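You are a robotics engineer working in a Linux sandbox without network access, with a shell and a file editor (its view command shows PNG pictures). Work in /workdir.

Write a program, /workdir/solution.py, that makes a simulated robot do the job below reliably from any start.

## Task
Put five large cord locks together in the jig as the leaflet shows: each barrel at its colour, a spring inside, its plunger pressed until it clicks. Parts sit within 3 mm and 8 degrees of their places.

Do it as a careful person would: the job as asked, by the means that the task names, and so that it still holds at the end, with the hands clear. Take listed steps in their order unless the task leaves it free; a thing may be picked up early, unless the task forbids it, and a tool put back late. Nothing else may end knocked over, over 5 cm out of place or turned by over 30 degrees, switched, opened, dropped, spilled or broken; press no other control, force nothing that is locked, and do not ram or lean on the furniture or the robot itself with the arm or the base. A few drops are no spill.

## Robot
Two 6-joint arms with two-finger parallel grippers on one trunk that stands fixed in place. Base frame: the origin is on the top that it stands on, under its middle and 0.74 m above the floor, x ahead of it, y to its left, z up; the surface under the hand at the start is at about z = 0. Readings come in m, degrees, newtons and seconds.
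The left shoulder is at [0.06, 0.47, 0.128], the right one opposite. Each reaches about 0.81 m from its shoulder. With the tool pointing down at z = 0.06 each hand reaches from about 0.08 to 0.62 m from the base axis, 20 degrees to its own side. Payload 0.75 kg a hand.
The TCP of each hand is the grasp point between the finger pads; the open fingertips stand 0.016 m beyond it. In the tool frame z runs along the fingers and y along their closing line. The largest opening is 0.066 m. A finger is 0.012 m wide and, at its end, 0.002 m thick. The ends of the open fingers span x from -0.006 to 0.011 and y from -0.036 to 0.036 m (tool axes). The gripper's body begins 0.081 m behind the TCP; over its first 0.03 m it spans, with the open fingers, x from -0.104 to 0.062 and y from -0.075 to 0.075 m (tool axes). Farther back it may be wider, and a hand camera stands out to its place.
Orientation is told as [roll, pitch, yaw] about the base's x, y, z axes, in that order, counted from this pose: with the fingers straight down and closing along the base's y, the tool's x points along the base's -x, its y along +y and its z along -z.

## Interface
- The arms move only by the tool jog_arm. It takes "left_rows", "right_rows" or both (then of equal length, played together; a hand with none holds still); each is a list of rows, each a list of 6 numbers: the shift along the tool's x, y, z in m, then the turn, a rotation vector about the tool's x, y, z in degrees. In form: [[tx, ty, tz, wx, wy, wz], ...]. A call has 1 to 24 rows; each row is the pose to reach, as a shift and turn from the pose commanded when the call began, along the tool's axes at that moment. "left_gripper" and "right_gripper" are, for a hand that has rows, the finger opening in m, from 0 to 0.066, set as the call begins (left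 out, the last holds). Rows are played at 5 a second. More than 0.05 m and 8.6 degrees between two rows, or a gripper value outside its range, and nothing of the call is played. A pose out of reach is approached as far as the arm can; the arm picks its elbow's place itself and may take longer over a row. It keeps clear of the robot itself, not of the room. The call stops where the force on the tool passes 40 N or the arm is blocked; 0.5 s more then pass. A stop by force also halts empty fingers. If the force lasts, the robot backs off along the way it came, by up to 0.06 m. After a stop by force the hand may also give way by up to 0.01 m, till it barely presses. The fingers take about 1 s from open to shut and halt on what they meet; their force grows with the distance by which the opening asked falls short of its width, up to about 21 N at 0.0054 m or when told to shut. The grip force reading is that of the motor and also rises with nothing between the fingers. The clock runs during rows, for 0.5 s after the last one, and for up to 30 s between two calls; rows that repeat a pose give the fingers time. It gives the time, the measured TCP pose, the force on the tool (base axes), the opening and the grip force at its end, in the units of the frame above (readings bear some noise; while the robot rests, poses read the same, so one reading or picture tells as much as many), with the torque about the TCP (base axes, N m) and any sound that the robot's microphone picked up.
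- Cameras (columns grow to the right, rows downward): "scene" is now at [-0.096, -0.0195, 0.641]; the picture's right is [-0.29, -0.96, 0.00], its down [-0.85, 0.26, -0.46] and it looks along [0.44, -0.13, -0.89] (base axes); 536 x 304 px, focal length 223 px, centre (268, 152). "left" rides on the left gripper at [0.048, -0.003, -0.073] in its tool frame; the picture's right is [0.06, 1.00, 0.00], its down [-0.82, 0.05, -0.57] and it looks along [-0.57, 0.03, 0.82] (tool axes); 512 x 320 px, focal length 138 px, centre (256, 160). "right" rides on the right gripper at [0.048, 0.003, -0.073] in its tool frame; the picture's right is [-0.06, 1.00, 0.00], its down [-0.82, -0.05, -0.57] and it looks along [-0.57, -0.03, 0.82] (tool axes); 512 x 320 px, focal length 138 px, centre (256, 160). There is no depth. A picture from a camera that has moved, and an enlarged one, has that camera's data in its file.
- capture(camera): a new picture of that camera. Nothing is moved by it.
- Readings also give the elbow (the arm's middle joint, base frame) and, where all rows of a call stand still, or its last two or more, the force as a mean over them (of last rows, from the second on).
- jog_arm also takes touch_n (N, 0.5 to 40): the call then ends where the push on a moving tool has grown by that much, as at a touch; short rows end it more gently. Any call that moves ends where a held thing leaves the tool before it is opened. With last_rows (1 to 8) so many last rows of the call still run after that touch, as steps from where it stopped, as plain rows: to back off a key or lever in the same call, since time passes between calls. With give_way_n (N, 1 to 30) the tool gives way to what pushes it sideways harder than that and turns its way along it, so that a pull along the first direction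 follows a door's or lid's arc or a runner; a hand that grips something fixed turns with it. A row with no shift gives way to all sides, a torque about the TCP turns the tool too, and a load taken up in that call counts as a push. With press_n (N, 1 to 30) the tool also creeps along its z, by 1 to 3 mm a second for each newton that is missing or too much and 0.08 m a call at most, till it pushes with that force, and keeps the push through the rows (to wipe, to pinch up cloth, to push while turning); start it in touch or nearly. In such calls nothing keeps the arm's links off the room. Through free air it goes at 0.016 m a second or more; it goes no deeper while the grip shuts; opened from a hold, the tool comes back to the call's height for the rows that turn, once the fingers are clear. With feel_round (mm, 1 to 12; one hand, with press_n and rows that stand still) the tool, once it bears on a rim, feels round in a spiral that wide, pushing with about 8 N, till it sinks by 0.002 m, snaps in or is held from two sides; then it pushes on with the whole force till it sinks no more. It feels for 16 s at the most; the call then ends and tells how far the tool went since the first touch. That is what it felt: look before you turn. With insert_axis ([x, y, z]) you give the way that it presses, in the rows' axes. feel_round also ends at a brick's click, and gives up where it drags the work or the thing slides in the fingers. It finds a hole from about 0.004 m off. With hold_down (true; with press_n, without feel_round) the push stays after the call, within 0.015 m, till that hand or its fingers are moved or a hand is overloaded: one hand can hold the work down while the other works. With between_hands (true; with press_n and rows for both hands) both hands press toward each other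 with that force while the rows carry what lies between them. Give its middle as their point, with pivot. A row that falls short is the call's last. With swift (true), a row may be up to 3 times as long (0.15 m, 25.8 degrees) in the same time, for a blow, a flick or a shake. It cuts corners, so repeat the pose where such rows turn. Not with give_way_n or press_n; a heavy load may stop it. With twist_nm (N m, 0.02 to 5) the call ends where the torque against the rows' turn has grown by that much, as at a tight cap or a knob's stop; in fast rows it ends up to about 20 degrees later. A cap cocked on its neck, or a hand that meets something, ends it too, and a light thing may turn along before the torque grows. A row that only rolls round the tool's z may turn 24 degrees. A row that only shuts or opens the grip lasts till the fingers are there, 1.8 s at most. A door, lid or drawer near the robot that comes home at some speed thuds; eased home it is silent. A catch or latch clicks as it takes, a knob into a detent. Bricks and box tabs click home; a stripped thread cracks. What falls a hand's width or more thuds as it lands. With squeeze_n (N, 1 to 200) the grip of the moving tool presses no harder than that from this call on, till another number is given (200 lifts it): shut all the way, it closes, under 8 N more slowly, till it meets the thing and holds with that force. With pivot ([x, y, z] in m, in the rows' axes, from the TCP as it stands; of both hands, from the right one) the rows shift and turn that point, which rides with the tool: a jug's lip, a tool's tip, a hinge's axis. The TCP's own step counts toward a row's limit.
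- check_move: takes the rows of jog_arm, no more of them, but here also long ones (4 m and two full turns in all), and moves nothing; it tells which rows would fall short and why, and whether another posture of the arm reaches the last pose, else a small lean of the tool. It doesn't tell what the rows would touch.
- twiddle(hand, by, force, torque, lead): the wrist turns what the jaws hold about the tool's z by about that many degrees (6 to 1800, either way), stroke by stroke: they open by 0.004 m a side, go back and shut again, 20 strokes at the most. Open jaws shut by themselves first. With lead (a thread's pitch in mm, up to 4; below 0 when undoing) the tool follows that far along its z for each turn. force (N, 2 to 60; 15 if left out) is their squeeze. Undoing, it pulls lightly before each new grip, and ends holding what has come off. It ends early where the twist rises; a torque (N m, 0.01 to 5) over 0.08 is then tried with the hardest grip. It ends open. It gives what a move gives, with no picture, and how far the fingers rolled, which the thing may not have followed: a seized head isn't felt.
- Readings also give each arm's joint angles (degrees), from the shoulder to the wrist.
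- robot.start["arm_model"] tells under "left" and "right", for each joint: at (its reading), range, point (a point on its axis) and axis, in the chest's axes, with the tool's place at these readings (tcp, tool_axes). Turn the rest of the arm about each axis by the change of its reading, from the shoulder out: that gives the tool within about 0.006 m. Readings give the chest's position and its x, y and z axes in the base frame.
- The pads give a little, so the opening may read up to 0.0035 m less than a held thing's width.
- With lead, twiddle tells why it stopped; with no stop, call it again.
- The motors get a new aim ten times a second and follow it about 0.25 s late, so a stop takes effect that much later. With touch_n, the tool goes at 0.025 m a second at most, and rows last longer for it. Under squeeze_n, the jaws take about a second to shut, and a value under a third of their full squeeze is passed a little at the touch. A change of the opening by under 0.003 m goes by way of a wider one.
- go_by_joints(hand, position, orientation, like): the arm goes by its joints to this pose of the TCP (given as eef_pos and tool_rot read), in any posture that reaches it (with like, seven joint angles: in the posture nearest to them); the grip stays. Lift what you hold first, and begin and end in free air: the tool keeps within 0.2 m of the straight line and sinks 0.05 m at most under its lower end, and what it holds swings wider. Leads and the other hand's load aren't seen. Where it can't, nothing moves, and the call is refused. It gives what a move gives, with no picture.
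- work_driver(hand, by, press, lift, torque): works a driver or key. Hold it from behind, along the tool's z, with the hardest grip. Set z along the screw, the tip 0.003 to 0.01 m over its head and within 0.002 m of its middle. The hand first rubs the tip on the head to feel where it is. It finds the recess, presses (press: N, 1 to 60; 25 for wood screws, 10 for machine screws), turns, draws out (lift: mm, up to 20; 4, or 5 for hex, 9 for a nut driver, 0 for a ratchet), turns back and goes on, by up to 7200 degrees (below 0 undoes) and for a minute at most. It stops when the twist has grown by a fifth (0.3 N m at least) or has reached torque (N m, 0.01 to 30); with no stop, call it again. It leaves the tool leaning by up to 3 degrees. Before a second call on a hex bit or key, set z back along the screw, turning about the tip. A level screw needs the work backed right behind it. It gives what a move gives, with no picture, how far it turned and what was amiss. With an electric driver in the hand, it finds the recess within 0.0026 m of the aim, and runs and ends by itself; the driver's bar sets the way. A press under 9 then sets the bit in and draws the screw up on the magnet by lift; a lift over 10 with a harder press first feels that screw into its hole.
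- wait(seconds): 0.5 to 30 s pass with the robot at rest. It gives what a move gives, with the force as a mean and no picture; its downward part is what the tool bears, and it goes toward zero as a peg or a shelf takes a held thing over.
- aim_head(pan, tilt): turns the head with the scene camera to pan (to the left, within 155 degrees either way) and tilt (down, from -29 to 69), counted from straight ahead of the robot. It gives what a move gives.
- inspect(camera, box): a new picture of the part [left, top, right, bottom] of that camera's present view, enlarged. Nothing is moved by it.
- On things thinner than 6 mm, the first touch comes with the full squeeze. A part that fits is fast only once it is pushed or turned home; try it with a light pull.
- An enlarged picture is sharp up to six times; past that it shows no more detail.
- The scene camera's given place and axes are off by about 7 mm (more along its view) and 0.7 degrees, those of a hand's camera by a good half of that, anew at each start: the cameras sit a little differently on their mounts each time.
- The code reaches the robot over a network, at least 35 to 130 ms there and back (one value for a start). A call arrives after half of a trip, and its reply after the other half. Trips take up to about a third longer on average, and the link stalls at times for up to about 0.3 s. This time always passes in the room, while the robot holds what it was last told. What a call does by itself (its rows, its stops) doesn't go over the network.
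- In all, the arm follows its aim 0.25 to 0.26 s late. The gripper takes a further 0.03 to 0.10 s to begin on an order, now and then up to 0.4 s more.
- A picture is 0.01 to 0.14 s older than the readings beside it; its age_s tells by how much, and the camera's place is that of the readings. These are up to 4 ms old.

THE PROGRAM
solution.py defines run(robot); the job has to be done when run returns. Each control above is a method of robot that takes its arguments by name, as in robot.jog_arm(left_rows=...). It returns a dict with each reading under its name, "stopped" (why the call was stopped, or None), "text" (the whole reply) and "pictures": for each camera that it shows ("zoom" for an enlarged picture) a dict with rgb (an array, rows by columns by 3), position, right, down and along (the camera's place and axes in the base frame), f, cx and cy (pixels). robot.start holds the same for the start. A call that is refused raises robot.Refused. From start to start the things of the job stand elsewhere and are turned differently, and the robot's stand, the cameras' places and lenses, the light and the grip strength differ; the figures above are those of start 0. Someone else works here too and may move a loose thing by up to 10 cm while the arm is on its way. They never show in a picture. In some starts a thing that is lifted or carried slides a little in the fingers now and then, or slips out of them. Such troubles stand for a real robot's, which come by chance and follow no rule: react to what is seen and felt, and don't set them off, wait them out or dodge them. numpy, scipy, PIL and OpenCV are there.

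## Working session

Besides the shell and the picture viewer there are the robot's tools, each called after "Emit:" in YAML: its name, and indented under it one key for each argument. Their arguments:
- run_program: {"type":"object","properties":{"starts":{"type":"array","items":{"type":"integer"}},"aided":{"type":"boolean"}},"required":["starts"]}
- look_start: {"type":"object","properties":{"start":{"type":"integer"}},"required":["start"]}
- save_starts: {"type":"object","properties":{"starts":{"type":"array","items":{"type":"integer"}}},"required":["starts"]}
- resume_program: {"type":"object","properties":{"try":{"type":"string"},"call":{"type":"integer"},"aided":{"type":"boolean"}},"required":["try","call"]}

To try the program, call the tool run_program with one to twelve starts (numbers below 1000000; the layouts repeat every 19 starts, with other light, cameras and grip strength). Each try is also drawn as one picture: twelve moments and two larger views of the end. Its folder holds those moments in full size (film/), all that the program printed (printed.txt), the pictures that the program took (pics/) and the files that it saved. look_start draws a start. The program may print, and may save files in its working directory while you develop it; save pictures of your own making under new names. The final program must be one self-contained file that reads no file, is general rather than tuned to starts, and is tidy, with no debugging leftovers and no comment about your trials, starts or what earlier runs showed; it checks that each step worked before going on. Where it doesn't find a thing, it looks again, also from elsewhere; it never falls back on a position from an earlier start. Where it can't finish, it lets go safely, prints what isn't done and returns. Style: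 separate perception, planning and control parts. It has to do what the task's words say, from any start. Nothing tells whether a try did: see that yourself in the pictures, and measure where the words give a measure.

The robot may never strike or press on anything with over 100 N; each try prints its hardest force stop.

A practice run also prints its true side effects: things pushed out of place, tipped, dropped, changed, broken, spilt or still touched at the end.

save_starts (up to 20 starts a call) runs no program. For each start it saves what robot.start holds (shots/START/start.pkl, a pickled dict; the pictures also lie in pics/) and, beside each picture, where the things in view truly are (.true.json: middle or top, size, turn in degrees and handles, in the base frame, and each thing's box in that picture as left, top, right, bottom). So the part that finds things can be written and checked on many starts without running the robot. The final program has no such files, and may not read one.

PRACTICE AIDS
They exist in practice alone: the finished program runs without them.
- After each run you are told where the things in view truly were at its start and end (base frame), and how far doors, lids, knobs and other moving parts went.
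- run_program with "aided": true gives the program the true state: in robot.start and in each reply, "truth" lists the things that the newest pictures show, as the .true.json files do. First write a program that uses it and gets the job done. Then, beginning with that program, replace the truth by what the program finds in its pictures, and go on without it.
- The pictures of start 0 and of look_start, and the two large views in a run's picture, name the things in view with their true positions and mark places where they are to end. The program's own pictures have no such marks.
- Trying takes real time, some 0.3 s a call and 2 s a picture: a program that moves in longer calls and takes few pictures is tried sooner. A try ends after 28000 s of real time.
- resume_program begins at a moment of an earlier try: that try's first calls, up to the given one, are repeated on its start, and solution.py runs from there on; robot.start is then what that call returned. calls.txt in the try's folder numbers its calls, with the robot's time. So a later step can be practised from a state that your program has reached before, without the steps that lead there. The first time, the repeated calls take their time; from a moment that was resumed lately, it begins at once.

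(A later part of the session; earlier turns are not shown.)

```bash
cd /workdir; cat src/25_parts.py src/30_view.py src/35_calib.py
```

```text
# The barrels, plungers and pockets share one rounded-oblong section.
POWER = 2.5
BASE_TOP, PIN_TOP, PLATE_TOP = 18.0, 38.0, 14.0
BARREL_TOP, PLUNGER_TOP, PLUNGER_NECK, SPRING_TOP = 31.7, 30.6, 20.9, 15.0
SPRING_SEAT, PLUNGER_SEAT = 2.5, 17.7
RIM = BASE_TOP + BARREL_TOP
POCKETS, ROW, WEB = 36.0 * np.arange(-2, 3), 2.5, 13.0
PINS = ((-101.1, 4.0), (103.1, 6.0))


def section(a, b, steps, x=0.0, y=0.0, power=POWER, corners=32):
    """Loops of one section, each widened by so much and at such a height."""
    return [oval(a + more, b + more, z, power, x, y, corners) for more, z in steps]


def cross_holes(a, b, z, test=None):
    t = np.linspace(0, 2 * np.pi, 13)
    x = 4 * np.cos(t)
    y = b * (1 - abs(x / a) ** POWER) ** (1 / POWER)
    return [marks(np.c_[x, side * y, z + 4 * np.sin(t)], 5, (0, side, 0), test) for side in (-1, 1)]


def base_shape():
    block = [oblong(124.9 + d, 37.0 + d, z) for d, z in ((-0.7, 0), (0, 0.7), (0, 17.3), (-0.7, 18))]
    steps = ((0, BASE_TOP), (0, PIN_TOP - 1.6), (-1.5, PIN_TOP))
    pins = [section(r, r, steps, x, power=2, corners=16) for x, r in PINS]
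    groups = [skin(block, 4, soft=(0, 1, 3))] + [skin(pin, 2.5) for pin in pins]
    return Shape("base", groups, [block] + pins, power=30)


def plate_shape():
    top = PLATE_TOP
    block = [oblong(116.9, 23.4, z) for z in (0, top)]
    groups = [skin(block, 4)]
    for x in POCKETS:
        tab = [(x - 10, -23, top), (x - 10, -13.6, top), (x + 10, -13.6, top), (x + 10, -23, top)]
        pocket = section(13.25, 10.25, ((1, top), (0, top - 1), (0, 0)), x, ROW, corners=24)
        mouth = through(13.35, 10.35, top - 1, POWER, x, ROW)
        groups += [marks(tab, 2.5), skin(pocket, 20, mouth, soft=(1, 2))]
    return Shape("nest plate", groups, [block], power=30)


def barrel_shape():
    top = BARREL_TOP
    steps = ((-0.8, 0), (0, 0.8), (0, top), (-1.3, top + 0.01), (-2.05, top - 1.05), (-2.05, top - 2))
    loops = section(13, 10, steps)
    groups = [skin(loops, 2.5, soft=(0, 1), hidden=(5,))] + cross_holes(13, 10, 23)
    return Shape("barrel", groups, [loops[:3]], POWER)


def plunger_shape():
    head = section(13, 10, ((0, PLUNGER_NECK), (0, PLUNGER_TOP - 2.1), (-0.95, PLUNGER_TOP)))
    stem = section(10.55, 7.58, ((-1, 0), (0, 1), (0, PLUNGER_NECK)))
    past = through(13, 10, PLUNGER_NECK, POWER, clear=False)
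    groups = [skin(head, 2.5, soft=(1,)), skin(stem, 2.5, past, soft=(0, 1), hidden=(2,))]
    return Shape("plunger", groups + cross_holes(10.55, 7.58, 11.9, past), [head, stem], POWER)


def spring_shape():
    def tube(radius, low, high):
        return section(radius, radius, ((0, low), (0, high)), power=2, corners=24)
    coil = skin(tube(5.83, 1.5, SPRING_TOP - 1.5), 1.2, soft=(0, 1))
    bore = skin(tube(4.63, SPRING_TOP - 0.7, 0.7), 30, through(4.7, 4.7, SPRING_TOP - 0.71), soft=(0, 1))
    return Shape("spring", [coil, bore], [tube(5.88, 0, SPRING_TOP)])


UP, DOWN = np.array([0, 0, 1.0]), pose(rotation=np.diag([-1.0, 1.0, -1.0]))
# In the tool's frame: the middle between the pads, the fingers' tips and the gripper's body.
PAD = np.array([3.0, 0, 12.0]) * MM
TIPS = np.array([(x, y, 16) for x in (-2, 8) for y in (-12, 12)]) * MM
BODY = np.array([(x, side * y, z) for x, y in ((-30, 75), (30, 75), (75, 25), (-104, 30))
                 for side in (-1, 1) for z in (-75, -110)]) * MM


def trunk_gap(tool, load=PAD):
    """How far the hand, with these points of its load, is from the trunk's axis, seen from above."""
    points = carry(tool, np.vstack([BODY, load]))[:, :2].astype(np.float32)
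    return -cv2.pointPolygonTest(cv2.convexHull(points), (0, 0), True)


def swung(angle):
    """A turn by so many degrees about the line between the finger pads, in the tool's frame."""
    return pose(PAD, turn((0, angle * DEG, 0))) @ pose(-PAD)


def fingers_shape(opening):
    """The two fingers in the tool's frame, as their camera sees them."""
    tip = [(7.9, 0, 16), (-1.8, 0, 16), (-12.6, 3, -14)]
    back = [(7.9, 2.4, 16), (12.5, 11.7, -6)]
    wedge = tip + back + [(-1.8, 2.4, 16), (18, 23, -32), (-24, 6, -45), (-24, 40, -45)]
    knuckle = [(x, y, z) for x, z in ((20, -28), (24, -50), (-20, -45)) for y in (12, 120)]
    groups, lumps = [], []
    for side in (-1, 1):
        def put(points):
            return (np.array(points, float) + (0, opening / MM / 2, 0)) * (1, side, 1)
        groups += [marks(put(line), 1.5, (0, 0, -1)) for line in (tip, back)]
        lumps += [[put(wedge)], [put(knuckle)]]
    return Shape("fingers", groups, lumps)


BASE, PLATE = base_shape(), plate_shape()
BARREL, PLUNGER, SPRING = barrel_shape(), plunger_shape(), spring_shape()


def lying(shape):
    """The pose of a small part that has fallen on its wide side."""
    R = turn(((83 if shape is PLUNGER else 90) * DEG, 0, 0))
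    return pose((0, shape.middle[2], -(shape.corners @ R[2]).min()), R)


def span_of(shape, grip):
    """How far apart a part keeps the fingers; along the plate they hold a web between two pockets."""
    if abs(grip[1, 1]) > 0.7:
        return shape.size[1]
    return WEB * MM if shape is PLATE else shape.size[0]


def twins(shape, T):
    """The poses in which a part looks the same as in this one."""
    poses = turned(np.eye(4), range(0, 360, {PLATE: 360, SPRING: 30}.get(shape, 180)))
    flips = [np.eye(4)] + [pose(2 * shape.middle) @ DOWN] * (shape is SPRING)
    return [T @ P @ flip for flip in flips for P in poses]


# ----------------------------------------------------------------------------------
# Perception: fitting shapes to the edges in a picture
# ----------------------------------------------------------------------------------

def camera_pose(picture):
    axes = np.array([picture[name] for name in ("right", "down", "along")]).T
    return pose(picture["position"], Rotation.from_matrix(axes).as_matrix())


class View:
    """A picture with its camera: `read` is where the robot puts it, `place` where it is."""

    def __init__(self, picture, rig, joints=None, read=None):
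        self.rgb, self.f = np.asarray(picture["rgb"]), picture["f"]
        self.centre = np.array([picture["cx"], picture["cy"]]) - 0.5
        self.size = np.array(self.rgb.shape[1::-1])
        self.rig, self.joints = rig, joints
        self.read = camera_pose(picture) if read is None else read
        self.tone = cv2.GaussianBlur(16 * np.sqrt(self.rgb.astype(np.float32) + 8), (0, 0), 0.8)
        self.covered = np.zeros(self.rgb.shape[:2], np.uint8)
        self.update()

    def update(self):
        self.place = self.rig.place(self.read, self.joints)
        self.back = inverse(self.place)

    def part(self, pixel, reach):
        """The same view, cut down to the surroundings of a pixel."""
        low = np.clip(np.round(pixel - reach), 0, self.size - 8).astype(int)
        high = np.clip(np.round(pixel + reach), low + 8, self.size).astype(int)
        part, window = copy.copy(self), (slice(low[1], high[1]), slice(low[0], high[0]))
        part.rgb, part.tone, part.covered = self.rgb[window], self.tone[window], self.covered[window]
        part.centre, part.size = self.centre - low, high - low
        return part

    def pixels(self, points):
        local = carry(self.back, points)
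        return local[..., :2] / np.maximum(local[..., 2:], MM) * self.f + self.centre

    def ground(self, pixels, z=0.0):
        """Where the sight lines of these pixels come down to the height z."""
        slopes = (np.asarray(pixels) - self.centre) / self.f
        rays = np.insert(slopes, 2, 1.0, axis=-1) @ self.place[:3, :3].T
        eye = self.place[:3, 3]
        return eye + rays * (z - eye[2]) / np.minimum(rays[..., 2:], -1e-3)

    def scale(self, T):
        """Pixels to a metre at this pose."""
        return self.f / norm(T[:3, 3] - self.place[:3, 3])

    def box(self, points, margin):
        """The part of the picture that holds these points, at most six times enlarged."""
        pixels = np.clip(self.pixels(points), 0, self.size)
        pad = margin * self.scale(pose(np.mean(points, 0)))
        low, high = pixels.min(0) - pad, pixels.max(0) + pad
        size = self.size * np.clip(((high - low) / self.size).max(), 1 / 6, 1)
        corner = np.clip((low + high - size) / 2, 0, self.size - size)
        return np.round(np.r_[corner, corner + size]).astype(int).tolist()

    def hull(self, points):
        """The outline of that part of a convex lump which lies before the camera."""
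        depths = carry(self.back, points)[:, 2] - 10 * MM
        ahead, behind = depths > 0, depths <= 0
        shares = depths[ahead, None] / (depths[ahead, None] - depths[behind])
        cuts = points[ahead, None] + shares[..., None] * (points[behind] - points[ahead, None])
        corners = self.pixels(np.concatenate([points[ahead], cuts.reshape(-1, 3)]))
        return cv2.convexHull(np.round(corners).astype(np.int32)) if ahead.any() else None

    def cover(self, shape, T, margin=1.0 * MM):
        """Leave out what lies behind this shape."""
        width = int(min(2 * margin * self.scale(T) + 3, 60))
        for lump in shape.lumps:
            hull = self.hull(carry(T, lump))
            if hull is not None:
                cv2.fillConvexPoly(self.covered, hull, 1)
                cv2.polylines(self.covered, [hull], True, 1, width)

    def cover_all_but(self, points):
        window = cv2.fillConvexPoly(np.zeros_like(self.covered), self.hull(points), 1)
        self.covered[cv2.erode(window, np.ones((5, 5))) == 0] = 1

    def shows(self, pixels):
        inside = ((pixels > 3) & (pixels < self.size - 4)).all(-1)
        index = np.where(inside[..., None], pixels + 0.5, 0).astype(int)
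        return inside & (self.covered[index[..., 1], index[..., 0]] == 0)

    def shows_most(self, found):
        return self.shows(self.outline(found.shape, found.pose)[1]).mean() > 0.7

    def sample(self, image, pixels):
        grid = pixels.astype(np.float32).reshape(len(pixels), -1, 2)
        values = cv2.remap(image, grid, None, cv2.INTER_LINEAR, borderMode=cv2.BORDER_REPLICATE)
        return values.reshape(*pixels.shape[:-1], -1)

    def contrast(self, points):
        """How much the tones at these points differ."""
        tones = self.sample(self.tone, self.pixels(points))
        return np.percentile(norm(tones - np.median(tones, 0)), 85)

    def outline(self, shape, T):
        """The edge points of a shape that face the camera, their pixels and their normals."""
        seen = shape.seen(carry(inverse(T), self.place[:3, 3]))
        points = shape.points[seen]
        pixels = self.pixels(carry(T, points))
        tangents = unit(self.pixels(carry(T, points + 1e-4 * shape.tangents[seen])) - pixels)
        return points, pixels, tangents[:, ::-1] * (1, -1)

    def steps(self, pixels, normals, reach):
        """The steps in colour along each normal: how far off they lie, and how strong."""
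        offsets = np.arange(-reach - 1, reach + 1.01, 0.5)
        across = offsets[None, :, None, None] * normals[:, None, None]
        along = np.array([-2.0, 0, 2])[:, None] * (normals[:, ::-1] * (-1, 1))[:, None, None]
        profile = self.sample(self.tone, pixels[:, None, None] + across + along).mean(2)
        slope = norm(profile[:, 2:] - profile[:, :-2])
        a, b, c = slope[:, :-2], slope[:, 1:-1], slope[:, 2:]
        peak = (b > a) & (b >= c)
        where = offsets[2:-2] + 0.25 * (a - c) / np.minimum(a - 2 * b + c, -1e-6)
        return np.where(peak, where, 0), np.where(peak, b, 0)

    def motion(self, T, points, normals):
        """How fast edge points move along their normals as the pose is nudged."""
        local = carry(self.back @ T, points)
        depth = local[:, 2:]
        push = np.c_[normals, -(normals * local[:, :2] / depth).sum(1)] * self.f / depth
        push = push @ (self.back @ T)[:3, :3]
        return np.c_[push, np.cross(points, push)]


class Fit(NamedTuple):
    shape: Shape
    pose: np.ndarray
    quality: float
    covariance: np.ndarray


def fit(view, shape, guess, slack, blurs=(4, 2.5, 1.5, 1), start=None, faint=5.0):
    """Pull a shape onto the picture's edges; slack tells how far it may be from the guess."""
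    T, prior = guess if start is None else start, np.diag(slack ** -2.0)
    for blur in blurs:
        points, pixels, normals = view.outline(shape, T)
        shown = view.shows(pixels)
        if shown.sum() < 12:
            return Fit(shape, guess, 0.0, np.diag(slack ** 2))
        points, pixels, normals = points[shown], pixels[shown], normals[shown]
        where, strength = view.steps(pixels, normals, int(3 * blur + 1))
        strength = strength ** 2 / (strength ** 2 + faint ** 2)
        for _ in range(6):
            gaps = where - ((view.pixels(carry(T, points)) - pixels) * normals).sum(1)[:, None]
            match = strength * np.exp(-0.5 * (gaps / blur) ** 2)
            total = match.sum(1)
            weight = total / (total + 0.2) * min(1, 100 / len(points)) / blur ** 4
            gap = (match * gaps).sum(1) / (total + 1e-9)
            J = view.motion(T, points, normals)
            H = J.T @ (J * weight[:, None]) + prior
            T = T @ nudge(np.linalg.solve(H, J.T @ (weight * gap) - prior @ difference(guess, T)))
    return Fit(shape, T, match.max(1).mean(), np.linalg.inv(H))


def edge_maps(tone, blur, faint):
    """For eight directions, how near each pixel is to an edge of that direction."""
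    gx, gy = cv2.Sobel(tone, cv2.CV_32F, 1, 0) / 8, cv2.Sobel(tone, cv2.CV_32F, 0, 1) / 8
    xx, xy, yy = (cv2.GaussianBlur(v.sum(2), (0, 0), 1.0) for v in (gx * gx, gx * gy, gy * gy))
    disc = cv2.getStructuringElement(cv2.MORPH_ELLIPSE, (2 * int(blur) + 1,) * 2)
    maps = []
    for angle in np.arange(8) * np.pi / 4:
        power = np.maximum((xx - yy) * np.cos(angle) + 2 * xy * np.sin(angle), 0)
        edge = power / (power + faint ** 2) * (power / (xx + yy + 1e-6)) ** 2
        maps.append(cv2.GaussianBlur(cv2.dilate(edge.astype(np.float32), disc), (0, 0), blur / 2))
    return np.array(maps)


def search(view, shape, starts, reach, slack, blur=3.0, faint=5.0, keep=3, loyalty=0.0):
    """Slide a shape from each start over a grid that reaches so far; the best fit.

    The fit that stays at the first start is favoured by the loyalty.
    """
    step = 1.5 * blur / view.scale(starts[0])
    extent = norm(shape.points).max() + max(reach)
    if view.size.max() > 600:
        view = view.part(view.pixels(starts[0][:3, 3]), 1.3 * extent * view.scale(starts[0]))
    maps = edge_maps(view.tone, blur, faint)
    counts = np.ceil(np.array(reach) / (step * np.array([1, 1, 2]))).astype(int)
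    axes = [np.linspace(-r, r, 2 * n + 1) for r, n in zip(reach, counts)]
    shifts = np.stack(np.meshgrid(*axes), -1).reshape(-1, 3)
    found = []
    for T in starts:
        points, _, normals = view.outline(shape, T)
        every = slice(None, None, len(points) // 120 + 1)
        ways = np.round(np.arctan2(normals[every, 1], normals[every, 0]) * 8 / np.pi).astype(int) % 8
        pixels = view.pixels(carry(T, points[every]) + shifts[:, None])
        shown = view.shows(pixels)
        index = np.where(shown[..., None], pixels + 0.5, 0).astype(int)
        scores = np.where(shown, maps[ways, index[..., 1], index[..., 0]], 0.2).mean(1)
        found.append((scores.max(), pose(shifts[scores.argmax()]) @ T))
    found.sort(key=lambda item: -item[0])
    blurs = (1.3 * blur, blur, (blur + 1) / 2, 1.3, 1)
    fits = [fit(view, shape, T, slack, blurs, faint=faint) for _, T in found[:keep]]
    stay = fit(view, shape, starts[0], slack, blurs[1:], faint=faint)
    return max(fits + [stay], key=lambda f: f.quality + loyalty * (f is stay))


# ----------------------------------------------------------------------------------
# Perception: where the cameras and the hands truly are
# ----------------------------------------------------------------------------------

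class Chain:
    """The six joints of an arm, from the robot's own model of it."""

    def __init__(self, start, side):
        model = start["arm_model"][side]
        self.used = [i for i, (low, high) in enumerate(model["range"]) if high > low]
        self.home, self.limits = (np.array(model[key])[self.used] * DEG for key in ("at", "range"))
        self.points = np.array(model["point"])[self.used] + start["chest position"]
        self.axes = unit(np.array(model["axis"])[self.used])
        axes = Rotation.from_matrix(np.array(model["tool_axes"]).T).as_matrix()
        self.tool = pose(np.add(model["tcp"], start["chest position"]), axes)
        self.shoulder = self.points[1]

    def walk(self, joints):
        """The tool's pose, and each joint's point and axis."""
        R, shift, points, axes = np.eye(3), np.zeros(3), [], []
        for point, axis, angle in zip(self.points, self.axes, joints - self.home):
            points.append(R @ point + shift)
            axes.append(R @ axis)
            R = R @ turn(axis * angle)
            shift = points[-1] - R @ point
        return pose(shift, R) @ self.tool, np.array(points), np.array(axes)

    def forward(self, joints):
        return self.walk(joints)[0]

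    def jacobian(self, joints):
        T, points, axes = self.walk(joints)
        return T, np.c_[np.cross(axes, T[:3, 3] - points), axes].T

    def solve(self, target, joints=None):
        """The joint angles for a pose of the tool, or None."""
        if joints is None:
            joints = self.home.copy()
            now, then = (T[:2, 3] - self.shoulder[:2] for T in (self.tool, target))
            swing = wrap(np.arctan2(then[1], then[0]) - np.arctan2(now[1], now[0]))
            joints[0] += swing * self.axes[0, 2]
            joints[5] += wrap(yaw_of(target) - yaw_of(self.tool) - swing) * np.sign(self.axes[5, 2])
        for _ in range(40):
            T, J = self.jacobian(joints)
            gap = np.r_[target[:3, 3] - T[:3, 3], turn_vector(target[:3, :3] @ T[:3, :3].T)]
            if abs(gap).max() < 1e-6:
                return wrap(joints)
            step = np.linalg.solve(J.T @ J + 1e-7 * np.eye(6), J.T @ gap)
            joints = joints + step * min(1, 0.3 / abs(step).max())
            joints[2] = max(joints[2], self.limits[2, 0])
        return None

    def room(self, joints):
        """How far each joint is from its nearer limit; nothing if the pose has no solution."""
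        if joints is None:
            return np.zeros(6)
        return np.minimum(joints - self.limits[:, 0], self.limits[:, 1] - joints)

    def levers(self, joints):
        """About how hard the arm's own weight turns each joint."""
        T, points, axes = self.walk(joints)
        masses = np.array([points[2], (points[2] + points[4]) / 2, (points[4] + T[:3, 3]) / 2])
        borne = np.array([[1, 1, 1], [1, 1, 1], [0, 1, 1], [0, 0, 1], [0, 0, 1], [0, 0, 0]])
        arms = ((borne * (0.25, 0.35, 0.4))[..., None] * (masses - points[:, None])).sum(1)
        return axes[:, 1] * arms[:, 0] - axes[:, 0] * arms[:, 1]


class Rig:
    """A camera's flaws: how it sits and, on an arm, the joints' offsets and their sag."""

    def __init__(self, chain=None):
        self.chain = chain
        if chain is None:
            slack = spread((7, 7, 12), 0.8)
        else:
            slack = np.r_[spread((3, 3, 6), 0.6), np.full(6, 2.5 * DEG), np.full(4, 5 * DEG)]
        self.flaws, self.expected = np.zeros(len(slack)), np.zeros(len(slack))
        self.trust = np.diag(slack ** -2.0)

    def offsets(self, joints, flaws=None):
        flaws = self.flaws if flaws is None else flaws
        return flaws[6:12] + np.r_[0, flaws[12:], 0] * self.chain.levers(joints)

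    def correction(self, joints, flaws=None):
        """What leads from a pose as read to the true one."""
        true = self.chain.forward(joints + self.offsets(joints, flaws))
        return true @ inverse(self.chain.forward(joints))

    def place(self, read, joints, flaws=None):
        flaws = self.flaws if flaws is None else flaws
        seated = read @ nudge(flaws[:6])
        return seated if self.chain is None else self.correction(joints, flaws) @ seated

    def seat(self, mount, seen, covariance):
        """Take in where the camera has seen its own fingers."""
        J = np.array([difference(np.eye(4), mount @ nudge(d) @ inverse(mount))
                      for d in 1e-5 * np.eye(6)]) / 1e-5
        trust = J @ np.linalg.inv(covariance + np.diag(spread(0.2, 0.2) ** 2)) @ J.T
        pull = self.trust[:6, :6] @ self.expected[:6] + trust @ difference(mount, inverse(seen))
        self.trust[:6, :6] += trust
        self.expected[:6] = self.flaws[:6] = np.linalg.solve(self.trust[:6, :6], pull)


class Sighting:
    """How a camera saw something that stands on the table at an x, y and yaw."""

    def __init__(self, view, landmark, found, values):
        self.rig, self.read, self.joints = view.rig, view.read, view.joints
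        self.landmark, self.seen = landmark, view.back @ found.pose
        self.oblong = found.shape is not SPRING
        covariance = 2 * found.covariance + np.diag(spread(0.3, 0.15) ** 2)
        self.weight = np.linalg.inv(np.linalg.cholesky(covariance))
        changed = [self.misfit(values + d) for d in 1e-5 * np.eye(len(values))]
        self.slopes = (np.array(changed) - self.misfit(values)) / 1e-5

    def misfit(self, values):
        seen = self.rig.place(self.read, self.joints, values[3:]) @ self.seen
        yaw = yaw_of(seen) + wrap(values[2] - yaw_of(seen), np.pi) * self.oblong
        return self.weight @ difference(seen, flat(values[0], values[1], 0, yaw))


class Calibration:
    """Finds the flaws that make all sightings agree on things standing on the table."""

    def __init__(self, rigs):
        self.rigs, self.sightings, self.landmarks = rigs, [], {}

    def record(self, view, landmark, found):
        seen = np.r_[found.pose[:2, 3], yaw_of(found.pose)]
        self.landmarks.setdefault(landmark, seen)
        self.sightings.append(Sighting(view, landmark, found, np.r_[seen, view.rig.flaws]))

    def add(self, view, landmark, found):
        """Learn from a fit, and give its pose as it then stands."""
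        self.record(view, landmark, found)
        self.solve()
        view.update()
        return self.latest(landmark)

    def vet(self):
        """Drop the last sighting if it is at odds with the earlier ones of the same thing."""
        landmark = self.sightings[-1].landmark
        if any(norm(s.misfit(np.r_[self.landmarks[landmark], s.rig.flaws])) > 8
               for s in self.sightings if s.landmark is landmark):
            self.sightings.pop()
            self.solve(15)
            raise Trouble("two looks at the same thing don't agree")

    def latest(self, landmark):
        """Where the last sighting puts a thing, by all that is known now."""
        s = [s for s in self.sightings if s.landmark is landmark][-1]
        return s.rig.place(s.read, s.joints) @ s.seen

    def solve(self, rounds=5):
        blocks = {**{rig: rig.flaws for rig in self.rigs}, **self.landmarks}
        ends = np.cumsum([len(block) for block in blocks.values()])
        slots = {key: np.arange(end - len(blocks[key]), end) for key, end in zip(blocks, ends)}
        for _ in range(rounds):
            H, pull = np.eye(ends[-1]), np.zeros(ends[-1])
            for rig in self.rigs:
                H[np.ix_(slots[rig], slots[rig])] += rig.trust
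                pull[slots[rig]] += rig.trust @ (rig.expected - rig.flaws)
            for s in self.sightings:
                slot = np.r_[slots[s.landmark], slots[s.rig]]
                misfit = s.misfit(np.r_[blocks[s.landmark], s.rig.flaws])
                belief = 1 / np.sqrt(1 + misfit @ misfit / 9)
                H[np.ix_(slot, slot)] += belief * s.slopes @ s.slopes.T
                pull[slot] -= belief * s.slopes @ misfit
            step = np.linalg.solve(H, pull)
            for key, block in blocks.items():
                block += step[slots[key]]
```

```bash
cd /workdir; cat src/40_find.py src/45_bench.py
```

```text
# ----------------------------------------------------------------------------------
# Perception: finding the things on the table
# ----------------------------------------------------------------------------------

# Log ratios red to green and green to blue, less those of the table. Metal counts as white.
TINTS = {"red": (0.85, -0.35), "yellow": (0.05, 0.75), "green": (-0.7, 0.05),
         "blue": (-0.65, -0.8), "white": (-0.17, -0.26)}
TABLE = np.array([(x, y, 0) for x in np.linspace(0.08, 0.45, 20) for y in np.linspace(-0.35, 0.35, 30)])


def chroma(rgb):
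    logs = np.log(cv2.GaussianBlur(rgb, (0, 0), 1.0).astype(np.float32) + 12)
    return logs[..., :2] - logs[..., 1:]


def colour_names(tints):
    """For each tint the index of its colour, or -1 for the table."""
    references = np.array([TINTS[colour] for colour in COLOURS], np.float32)
    along = tints @ unit(references).T
    best = along.argmax(-1)
    strength = along.max(-1) / norm(references)[best]
    white = COLOURS.index("white")
    best = np.where((best == COLOURS.index("blue")) & (strength < 0.6), white, best)
    best = np.where((best == white) & (along[..., white] > 0.62), COLOURS.index("blue"), best)
    return np.where(along.max(-1) > np.where(best == white, 0.13, 0.33), best, -1)


def silhouette(view, shape, T, window):
    mask = np.zeros(view.covered[window].shape, np.uint8)
    for lump in shape.lumps:
        corners = view.pixels(carry(T, lump)) - (window[1].start, window[0].start)
        cv2.fillConvexPoly(mask, cv2.convexHull(np.round(corners * 8).astype(np.int32)), 1, shift=3)
    return mask


def disc(size):
    return cv2.getStructuringElement(cv2.MORPH_ELLIPSE, (int(size) | 1,) * 2)


def filling(view, shape, T, mask):
    """How much better a mask fills a shape's silhouette than the band round it."""
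    band = 4 * MM * view.scale(T)
    corners = view.pixels(carry(T, shape.corners))
    low = np.clip(corners.min(0) - band, 0, view.size - 2).astype(int)
    high = np.clip(corners.max(0) + band, low + 1, view.size).astype(int)
    window = slice(low[1], high[1]), slice(low[0], high[0])
    inside, free = silhouette(view, shape, T, window), view.covered[window] == 0
    round_it = cv2.dilate(inside, disc(2 * band)) - cv2.dilate(inside, disc(band / 2))
    within, outside = (mask[window][(area > 0) & free] for area in (inside, round_it))
    return within.sum() / max(len(within), 0.5 * inside.sum(), 1) - outside.sum() / max(len(outside), 1)


def tint_at(view, points):
    """The tint that most of these points have."""
    pixels = view.pixels(points)
    pixels = pixels[view.shows(pixels)]
    if not len(pixels):
        raise Trouble("the picture doesn't show enough to tell the colours")
    return np.median(view.sample(chroma(view.rgb), pixels), 0)


def colour_gaps(tint):
    """How unlike each of the five colours a tint is."""
    references = np.array([TINTS[colour] for colour in COLOURS])
    shares = np.clip(references @ tint / norm(references) ** 2, 0.6, 2.5)
    return norm(tint - shares[:, None] * references)


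def headings(shape, T, step):
    """A pose on the table, turned to every heading in which the part looks different."""
    widest = (0 if shape is SPRING else 90 - step / 2) if stands(T) else 180
    return turned(T, fan(widest, step), shape.middle)


class Survey:
    """Finds things anywhere in a view of the table, first by colour and then by shape."""

    CELL = 4 * MM
    GRID = np.stack(np.meshgrid(np.arange(-0.12, 0.7, CELL), np.arange(-0.62, 0.62, CELL)), -1)

    def __init__(self, view):
        self.view, self.tint = view, tint_at(view, TABLE)
        self.names = colour_names(chroma(view.rgb) - self.tint)

    def plan(self, z, mask):
        """A mask of the picture, laid out on the level at this height; 1 where it doesn't show."""
        pixels = self.view.pixels(np.insert(self.GRID, 2, z, -1))
        inside = ((pixels > 0) & (pixels < self.view.size)).all(-1)
        return np.where(inside, self.view.sample(mask.astype(np.float32), pixels)[..., 0], 1)

    def places(self, shape):
        """The likeliest places of the grey jig or of the dark plate."""
        cell, (*half, top) = self.CELL, shape.lumps[0].max(0)
        light = self.view.tone.mean(2)
        dark = light < 0.85 * np.median(self.view.sample(light, self.view.pixels(TABLE)))
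        other = self.plan(top, dark if shape is PLATE else self.names >= 0)
        offsets, peaks = np.stack(np.meshgrid(*[np.arange(-36, 37) * cell] * 2), -1), []
        for yaw in np.arange(0, 180, 4) * DEG:
            outside = (abs(offsets @ turn((0, 0, yaw))[:2, :2]) - half).max(-1)
            inner, rim = outside < 0, (outside > cell) & (outside < 4 * cell)
            score = cv2.filter2D(other, -1, (inner / inner.sum() - rim / rim.sum()).astype(np.float32))
            best = (score == cv2.dilate(score, disc(15))) & (score > 0.2)
            for row, column in np.argwhere(best[12:-12, 30:-30]) + (12, 30):
                peaks.append((score[row, column], flat(*self.GRID[row, column], 0, yaw)))
        places = []
        for _, T in sorted(peaks, key=lambda peak: -peak[0]):
            if all(norm(T[:2, 3] - P[:2, 3]) > 0.03 for P in places):
                places.append(T)
        return places[:5]

    def blocks(self, shape, last, fallen):
        """Fits of the jig or the plate, also at its last place. A fallen one may lean on something."""
        places = [T for place in self.places(shape) for T in turned(place, (0, 180))]
        fits = []
        for T in places + [levelled(last)] if last is not None else places:
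            fits.append(search(self.view, shape, turned(T, fan(3, 1)), (0.014, 0.014, 0),
                               spread(10, (1, 1, 3)), keep=2))
            for roll in fan(48, 12) if fallen else ():
                perched = raised(T, 0.02) @ pose(rotation=turn((roll * DEG, 0, 0)))
                fits.append(search(self.view, shape, turned(perched, fan(4, 2)), (0.024, 0.024, 0.018),
                                   spread(10, 5), keep=1))
        return [f for f in fits if f.quality > 0.38 and self.view.shows_most(f)]

    def tab_colours(self, plate):
        """The colours of the plate's tabs, from its small hole to its large one."""
        patches = [carry(plate, oblong(5, 2, PLATE_TOP, x, -18.3) * MM) for x in POCKETS]
        gaps = np.array([colour_gaps(tint_at(self.view, patch) - self.tint) for patch in patches])
        order = min(itertools.permutations(range(5)), key=lambda p: gaps[range(5), p].sum())
        return [COLOURS[i] for i in order]

    def backdrop(self):
        """For each row of the grid, the x at which the leaflet or the wall begins."""
        filled = cv2.morphologyEx(self.plan(0, self.names >= 0), cv2.MORPH_CLOSE, np.ones((3, 3)))
        large = cv2.morphologyEx(cv2.medianBlur(filled, 5), cv2.MORPH_OPEN, np.ones((25, 25)))
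        ahead = (large > 0.5) & (self.GRID[..., 0] > 0.25)
        return cv2.erode(np.where(ahead, self.GRID[..., 0], 1.0).min(1), np.ones((9, 1))).ravel()

    def clutter(self):
        """The points of the table that bear something which is not covered in the view."""
        strange = (self.names >= 0) & (self.view.covered == 0)
        return self.GRID[cv2.erode(self.plan(0, strange), np.ones((2, 2))) > 0.5]

    def spots(self, mask, size):
        """The places where a patch of about this size stands out of a mask."""
        pixels = size * self.view.scale(pose(self.view.ground(self.view.size / 2)))
        inner, outer = (cv2.GaussianBlur(mask, (0, 0), pixels * s) for s in (0.3, 0.8))
        score = inner - outer
        peaks = (score == cv2.dilate(score, disc(pixels))) & (score > 0.22) & (inner > 0.5)
        return [pixel for pixel in np.argwhere(peaks)[:, ::-1]
                if (abs(self.view.ground(pixel)[:2] - (0.28, 0)) < (0.34, 0.6)).all()]

    def identify(self, shape, rest, mask, pixel):
        T = flat(*self.view.ground(pixel, carry(rest, shape.middle)[2])[:2]) @ rest
        view = self.view.part(pixel, 45 * MM * self.view.scale(T))
        slack = in_axes(rest, spread((10, 10, 2), (1, 1, 10)))
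        found = search(view, shape, headings(shape, T, 15), (7 * MM, 7 * MM, 0), slack, blur=1.5)
        quality = found.quality * filling(self.view, shape, found.pose, mask)
        return found._replace(quality=quality * (1 if stands(rest) else 0.9))

    def parts(self, colour, shapes, fallen):
        """The best way to account for these shapes among the patches of one colour."""
        mask = ((self.names == COLOURS.index(colour)) & (self.view.covered == 0)).astype(np.float32)
        finds = [self.identify(shape, rest, mask, pixel) for shape in set(shapes)
                 for rest in [np.eye(4)] + [lying(shape)] * fallen
                 for pixel in self.spots(mask, shape.size[0] + 1 * MM)]
        finds = sorted((f for f in finds if f.quality > 0.3), key=lambda f: -f.quality)

        def gather(first):
            chosen = []
            for f in [first] + finds:
                room = sum(c.shape is f.shape for c in chosen) < shapes.count(f.shape)
                if room and all(norm(f.pose[:2, 3] - c.pose[:2, 3]) > 13 * MM for c in chosen):
                    chosen.append(f)
            return chosen
        return max(map(gather, finds), key=lambda fs: sum(f.quality for f in fs), default=[])


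# ----------------------------------------------------------------------------------
# Perception: what is known of the bench, and the pictures that keep it true
# ----------------------------------------------------------------------------------

class Thing:
    """A thing of the job: where it is, and where in the jig it belongs (in millimetres)."""

    def __init__(self, shape, colour=None, seat=(0, 0, 0)):
        self.shape, self.colour, self.seat = shape, colour, np.array(seat) * MM
        self.pose, self.flaw, self.tries, self.misses = None, None, 0, []
        self.in_jig = self.clicked = self.done = False
        self.renew()

    def renew(self):
        """Earlier sightings no longer tell where it is."""
        self.landmark = object()

    @property
    def may_have_fallen(self):
        return self.tries > 1

    def __str__(self):
        if self.shape is SPRING:
            return f"spring for the {self.colour} lock"
        return f"{self.colour or ''} {self.shape.name}".strip()


def panorama(robot, camera, rig, joints=None):
    """Three quarters of a camera's view, enlarged and pieced together; of a hand's, the upper ones."""
    height, width = robot.start["pictures"][camera]["rgb"].shape[:2]
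    w, h = width // 4, height // 4
    top = h // 2 if joints is None else 0
    tiles = [[robot.inspect(camera=camera, box=[x, y, x + w, y + h])["pictures"]["zoom"]
              for x in range(0, 4 * w, w)] for y in range(top, 3 * h, h)]
    rgb = np.vstack([np.hstack([tile["rgb"] for tile in row]) for row in tiles])
    return View({**tiles[0][0], "rgb": rgb}, rig, joints)


class Bench:
    """Keeps track of the jig and the parts."""

    def __init__(self, robot, arms):
        self.robot, self.rig = robot, Rig()
        self.calibration = Calibration([self.rig] + [arm.rig for arm in arms])
        self.jig, self.plate = Thing(BASE), Thing(PLATE, seat=(0, -ROW, BASE_TOP))
        self.parts = [self.plate]
        self.backdrop = self.clutter = None

    def add_locks(self, colours):
        for shape, z in ((BARREL, 0), (SPRING, SPRING_SEAT), (PLUNGER, PLUNGER_SEAT)):
            self.parts += [Thing(shape, colour, (x, 0, BASE_TOP + z))
                           for colour, x in zip(colours, POCKETS)]

    def mate(self, thing, shape):
        """The part of this shape that belongs to the same lock."""
        return next(part for part in self.parts if part.shape is shape and part.colour == thing.colour)

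    def assembly(self, shown=lambda thing: True):
        """The jig with what stands in it, showing the edges of some of these things."""
        things = [part for part in self.parts if part.in_jig and part.shape is not SPRING]
        members = [(BASE, np.zeros(3))] + [(thing.shape, thing.seat) for thing in things]
        return Assembly(members, [i for i, thing in enumerate([self.jig] + things) if shown(thing)])

    def record(self, thing, in_jig):
        thing.in_jig, thing.done, thing.pose = in_jig, False, None
        self.jig.shape = self.assembly()

    def standing(self):
        return [thing for thing in [self.jig] + self.parts if thing.pose is not None]

    def scene(self, pan, tilt):
        self.robot.aim_head(pan=pan, tilt=tilt)
        self.robot.wait(seconds=1)
        return panorama(self.robot, "scene", self.rig)

    def survey(self, view):
        """Go over a view of the whole table for the jig and for all parts that are not in it."""
        survey = Survey(view)
        if self.backdrop is None:
            self.backdrop = survey.backdrop()
        blocks = [thing for thing in (self.jig, self.plate) if not thing.in_jig]
        for thing in blocks:
            self.place_block(survey, thing)
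        if len(self.parts) == 1:
            self.add_locks(survey.tab_colours(self.plate.pose))
        for thing in blocks:
            view.cover(thing.shape, thing.pose)
        self.place_parts(survey, [part for part in self.parts[1:] if not part.in_jig])
        self.refresh()
        self.clutter = survey.clutter()

    def place_block(self, survey, thing):
        """Take the best fit of the jig or the plate, wary of the leaflet's drawings."""
        def merit(found):
            stayed = thing.pose is not None and alike(thing.pose, found.pose, spread(10, 5))
            return found.quality + 0.1 * stayed - 0.15 * (self.room_ahead(found.pose[:3, 3]) < 0)
        finds = survey.blocks(thing.shape, thing.pose, thing.may_have_fallen)
        if not finds:
            raise Trouble(f"the {thing} isn't in sight")
        thing.renew()
        self.take_in(survey.view, thing, max(finds, key=merit))

    def take_in(self, view, thing, found):
        """Note where a thing has been found; if it stands on the table, that serves the calibration."""
        if thing.tries and not stands(found.pose):
            thing.renew()
            thing.pose = found.pose
        else:
            thing.pose = self.calibration.add(view, thing.landmark, found)

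    def seek(self, view):
        """Go over a further view for the parts that are still missing."""
        pixels = np.stack(np.meshgrid(*map(np.arange, view.size)), -1)
        view.covered[self.room_ahead(view.ground(pixels)) < 0] = 1
        for thing in self.standing():
            view.cover(thing.shape, thing.pose, 4 * MM)
        self.place_parts(Survey(view), [p for p in self.parts[1:] if not p.in_jig and p.pose is None])

    def room_ahead(self, points):
        """How far these points are in front of the leaflet or the wall."""
        return np.interp(points[..., 1], Survey.GRID[:, 0, 1], self.backdrop) - points[..., 0]

    def overview(self, arm):
        view = panorama(self.robot, arm.side, arm.rig, arm.joints)
        view.cover(fingers_shape(arm.width), arm.tool)
        return view

    def place_parts(self, survey, parts):
        for colour in COLOURS:
            group = [p for p in parts if ("white" if p.shape is SPRING else p.colour) == colour]
            fallen = any(part.may_have_fallen for part in group)
            finds = survey.parts(colour, [part.shape for part in group], fallen)
            finds.sort(key=lambda f: (inverse(self.jig.pose) @ f.pose)[0, 3])
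            for part in group:
                find = next((f for f in finds if f.shape is part.shape), None)
                finds = [f for f in finds if f is not find]
                part.pose = None
                part.renew()
                if find is not None:
                    part.pose = find.pose
                    survey.view.cover(part.shape, find.pose, 5 * MM)
                if find is not None and stands(find.pose):
                    rough = find.covariance + np.diag(spread(1, 3) ** 2)
                    self.calibration.record(survey.view, part.landmark, find._replace(covariance=rough))

    def refresh(self):
        """Bring all places up to date with the calibration."""
        for thing in self.standing():
            if thing.landmark in self.calibration.landmarks:
                x, y, yaw = self.calibration.landmarks[thing.landmark]
                thing.pose = flat(x, y, 0, yaw_of(thing.pose) + wrap(yaw - yaw_of(thing.pose), np.pi))

    def look(self, arm, points, margin):
        """A picture from a hand's camera, enlarged round these points, its fingers left out."""
        view = View(arm.lens, arm.rig, arm.joints, arm.read @ arm.mount)
        reply = self.robot.inspect(camera=arm.side, box=view.box(points, margin))
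        view = View(reply["pictures"]["zoom"], arm.rig, arm.joints, view.read)
        view.cover(fingers_shape(arm.width), arm.tool, 0.5 * MM)
        return view

    def see_fingers(self, arm):
        """Measure how a camera sits on its hand."""
        fingers = fingers_shape(arm.width)
        view = self.look(arm, carry(arm.tool, fingers.points), 20 * MM)
        view.covered[:] = 0
        found = search(view, fingers, [arm.tool], (0.01, 0.01, 0.014), spread((4, 4, 6), 0.6), 3, 8)
        if found.quality < 0.6:
            raise Trouble(f"the {arm.side} camera doesn't show its fingers")
        arm.rig.seat(arm.mount, view.back @ found.pose, found.covariance)

    def see_block(self, arm, thing, reach, tilt, focus=None):
        """Measure the jig or the plate, which lies at most so far from where it was."""
        points = thing.shape.corners if focus is None else focus
        view = self.look(arm, carry(thing.pose, points), reach)
        if arm.load:
            view.cover(arm.load.shape, arm.tool @ arm.held)
        angle = reach / 0.2 / DEG
        starts = turned(thing.pose, fan(angle, 2))
        slack = spread(np.array([1, 1, 0.6]) * reach / MM, (tilt, tilt, angle))
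        found = search(view, thing.shape, starts, (reach, reach, reach / 2), slack, 4, 8)
        if found.quality < 0.42:
            raise Trouble(f"the {thing} isn't where it was")
        self.take_in(view, thing, found)

    def confirm_jig(self, arm):
        """Check that the jig has stayed where this hand last saw it."""
        jig = self.jig
        jig.pose = self.calibration.latest(jig.landmark)
        view = self.look(arm, carry(jig.pose, jig.shape.corners), 5 * MM)
        view.cover(arm.load.shape, arm.tool @ arm.held)
        found = search(view, jig.shape, [jig.pose], (0, 0, 0), spread(1.5, 0.5), 3, 8)
        if found.quality < 0.4:
            raise Trouble(f"the {jig} isn't where it was")

    def see_loose(self, arm, part, afresh):
        """Measure a part that is not in the jig; seen afresh, it may be well off, turned or lying."""
        shape, reach = part.shape, (18 if afresh else 4) * MM
        if shape is PLATE:
            return self.see_block(arm, part, reach, 5 if part.may_have_fallen else 1)
        view = self.look(arm, carry(part.pose, shape.corners), reach + 4 * MM)
        foot, finds = flat(*carry(part.pose, shape.middle)[:2], 0, yaw_of(part.pose)), []
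        for T in (foot, foot @ lying(shape)) if afresh else (part.pose,):
            starts = headings(shape, T, 6)[:None if afresh else 5]
            slack = in_axes(T, spread((10, 10, 1.5), (0.6, 0.6, 8 if len(starts) > 1 else 1)))
            finds.append(search(view, shape, starts, (reach, reach, 0), slack, 4, 4))
        found = max(finds, key=lambda f: f.quality - 0.1 * stands(f.pose))
        if found.quality < (0.48 if stands(found.pose) else 0.4):
            raise Trouble(f"the {part} isn't where it was")
        self.take_in(view, part, found)

    def plate_on_pins(self):
        """Whether the plate, which has not been put there, has come down over the jig's pins."""
        corners = oblong(0.1, 0.02, 0)
        gaps = carry(inverse(self.jig.pose @ pose(self.plate.seat)) @ self.plate.pose, corners) - corners
        return norm(gaps[:, :2]).max() < 4 * MM and gaps[:, 2].max() < (PIN_TOP - BASE_TOP - 3) * MM

    def see_load(self, arm):
        """Measure how the part sits in the fingers."""
        shape, guess = arm.load.shape, arm.tool @ arm.held
        if not arm.holds(shape):
            raise Trouble(f"the {arm.load} has slipped out of the fingers")
        view = self.look(arm, carry(guess, shape.corners), 7 * MM)
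        if shape is SPRING:
            found = search(view, shape, [guess], (1.5 * MM, 1.5 * MM, 8 * MM),
                           in_axes(arm.held, spread((0.7, 0.7, 2), 0.6)), 2, 4, loyalty=0.04)
        else:
            starts = [arm.tool @ swung(angle) @ arm.held for angle in fan(12, 6)]
            found = search(view, shape, starts, (3 * MM, 3 * MM, 7 * MM),
                           in_axes(arm.held, spread((1.5, 1, 2), (1, 3, 2))), 4, 4, loyalty=0.12)
        if found.quality < 0.33:
            raise Trouble(f"the {arm.load} doesn't show in the fingers")
        arm.held = inverse(arm.tool) @ found.pose

    def see_place(self, arm, thing):
        """Look at a part's place: the view, and the jig's pose as its other members give it."""
        view = self.look(arm, carry(self.jig.pose, self.surroundings(thing)), 8 * MM)
        others = self.assembly(lambda other: other is not thing)
        found = search(view, others, turned(self.jig.pose, fan(2, 2)), (10 * MM, 10 * MM, 5 * MM),
                       spread(5, (0.7, 0.7, 2)), 4, 8)
        if found.quality < 0.4:
            raise Trouble(f"the {self.jig} isn't where it was")
        self.jig.pose = found.pose
        return view, found.pose

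    def see_seated(self, arm, thing):
        """Measure a part that has been left in the jig, and give how far it is off its seat."""
        view, T = self.see_place(arm, thing)
        found = search(view, self.assembly(lambda other: other is thing), [T], (MM, MM, 14 * MM),
                       spread((1, 1, 4), (1, 1, 0.5)), 3, 4, loyalty=0.05)
        ends = thing.seat + oblong(thing.shape.size[0] / 2 * (thing.shape is PLATE), 0, 0)
        gap = (carry(inverse(T) @ found.pose, ends) - ends)[:, 2].max()
        if found.quality < 0.5 or gap < -3.5 * MM:
            self.record(thing, thing.clicked)
            raise Trouble(f"the {thing} doesn't show in its place")
        thing.pose = found.pose @ pose(thing.seat)
        return gap

    def see_spring(self, arm, spring):
        """Which way along the jig a spring leans in its barrel, seen from above: -1, 0 or 1."""
        view, T = self.see_place(arm, spring)
        view.cover_all_but(carry(T, oval(10.9, 7.9, RIM - 1, POWER, spring.seat[0] / MM) * MM))
        seat, qualities = T @ pose(spring.seat), {}
        for lean in (0, -1, 1):
            cocked = pose((-2 * MM * lean, 0, 5 * MM * abs(lean)), turn((0, 30 * DEG * lean, 0)))
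            found = search(view, SPRING, [seat @ cocked], (MM, MM, 0), spread(1, 3), 2, 3)
            qualities[lean] = found.quality
        rings = np.concatenate([oval(r, r, SPRING_TOP) for r in (1, 2, 3, 4, 4.5, 5)]) * MM
        if max(qualities.values()) < 0.75 and view.contrast(carry(seat, rings)) < 60:
            self.record(spring, False)
            raise Trouble(f"the {spring} isn't in its barrel")
        return max(qualities, key=lambda lean: qualities[lean] + 0.06 * abs(lean))

    @staticmethod
    def surroundings(thing):
        """Points of the jig round a part's place."""
        if thing.shape is PLATE:
            return BASE.corners
        return np.concatenate([oblong(0.04, 0.03, z * MM, *thing.seat[:2]) for z in (BASE_TOP, RIM)])
```

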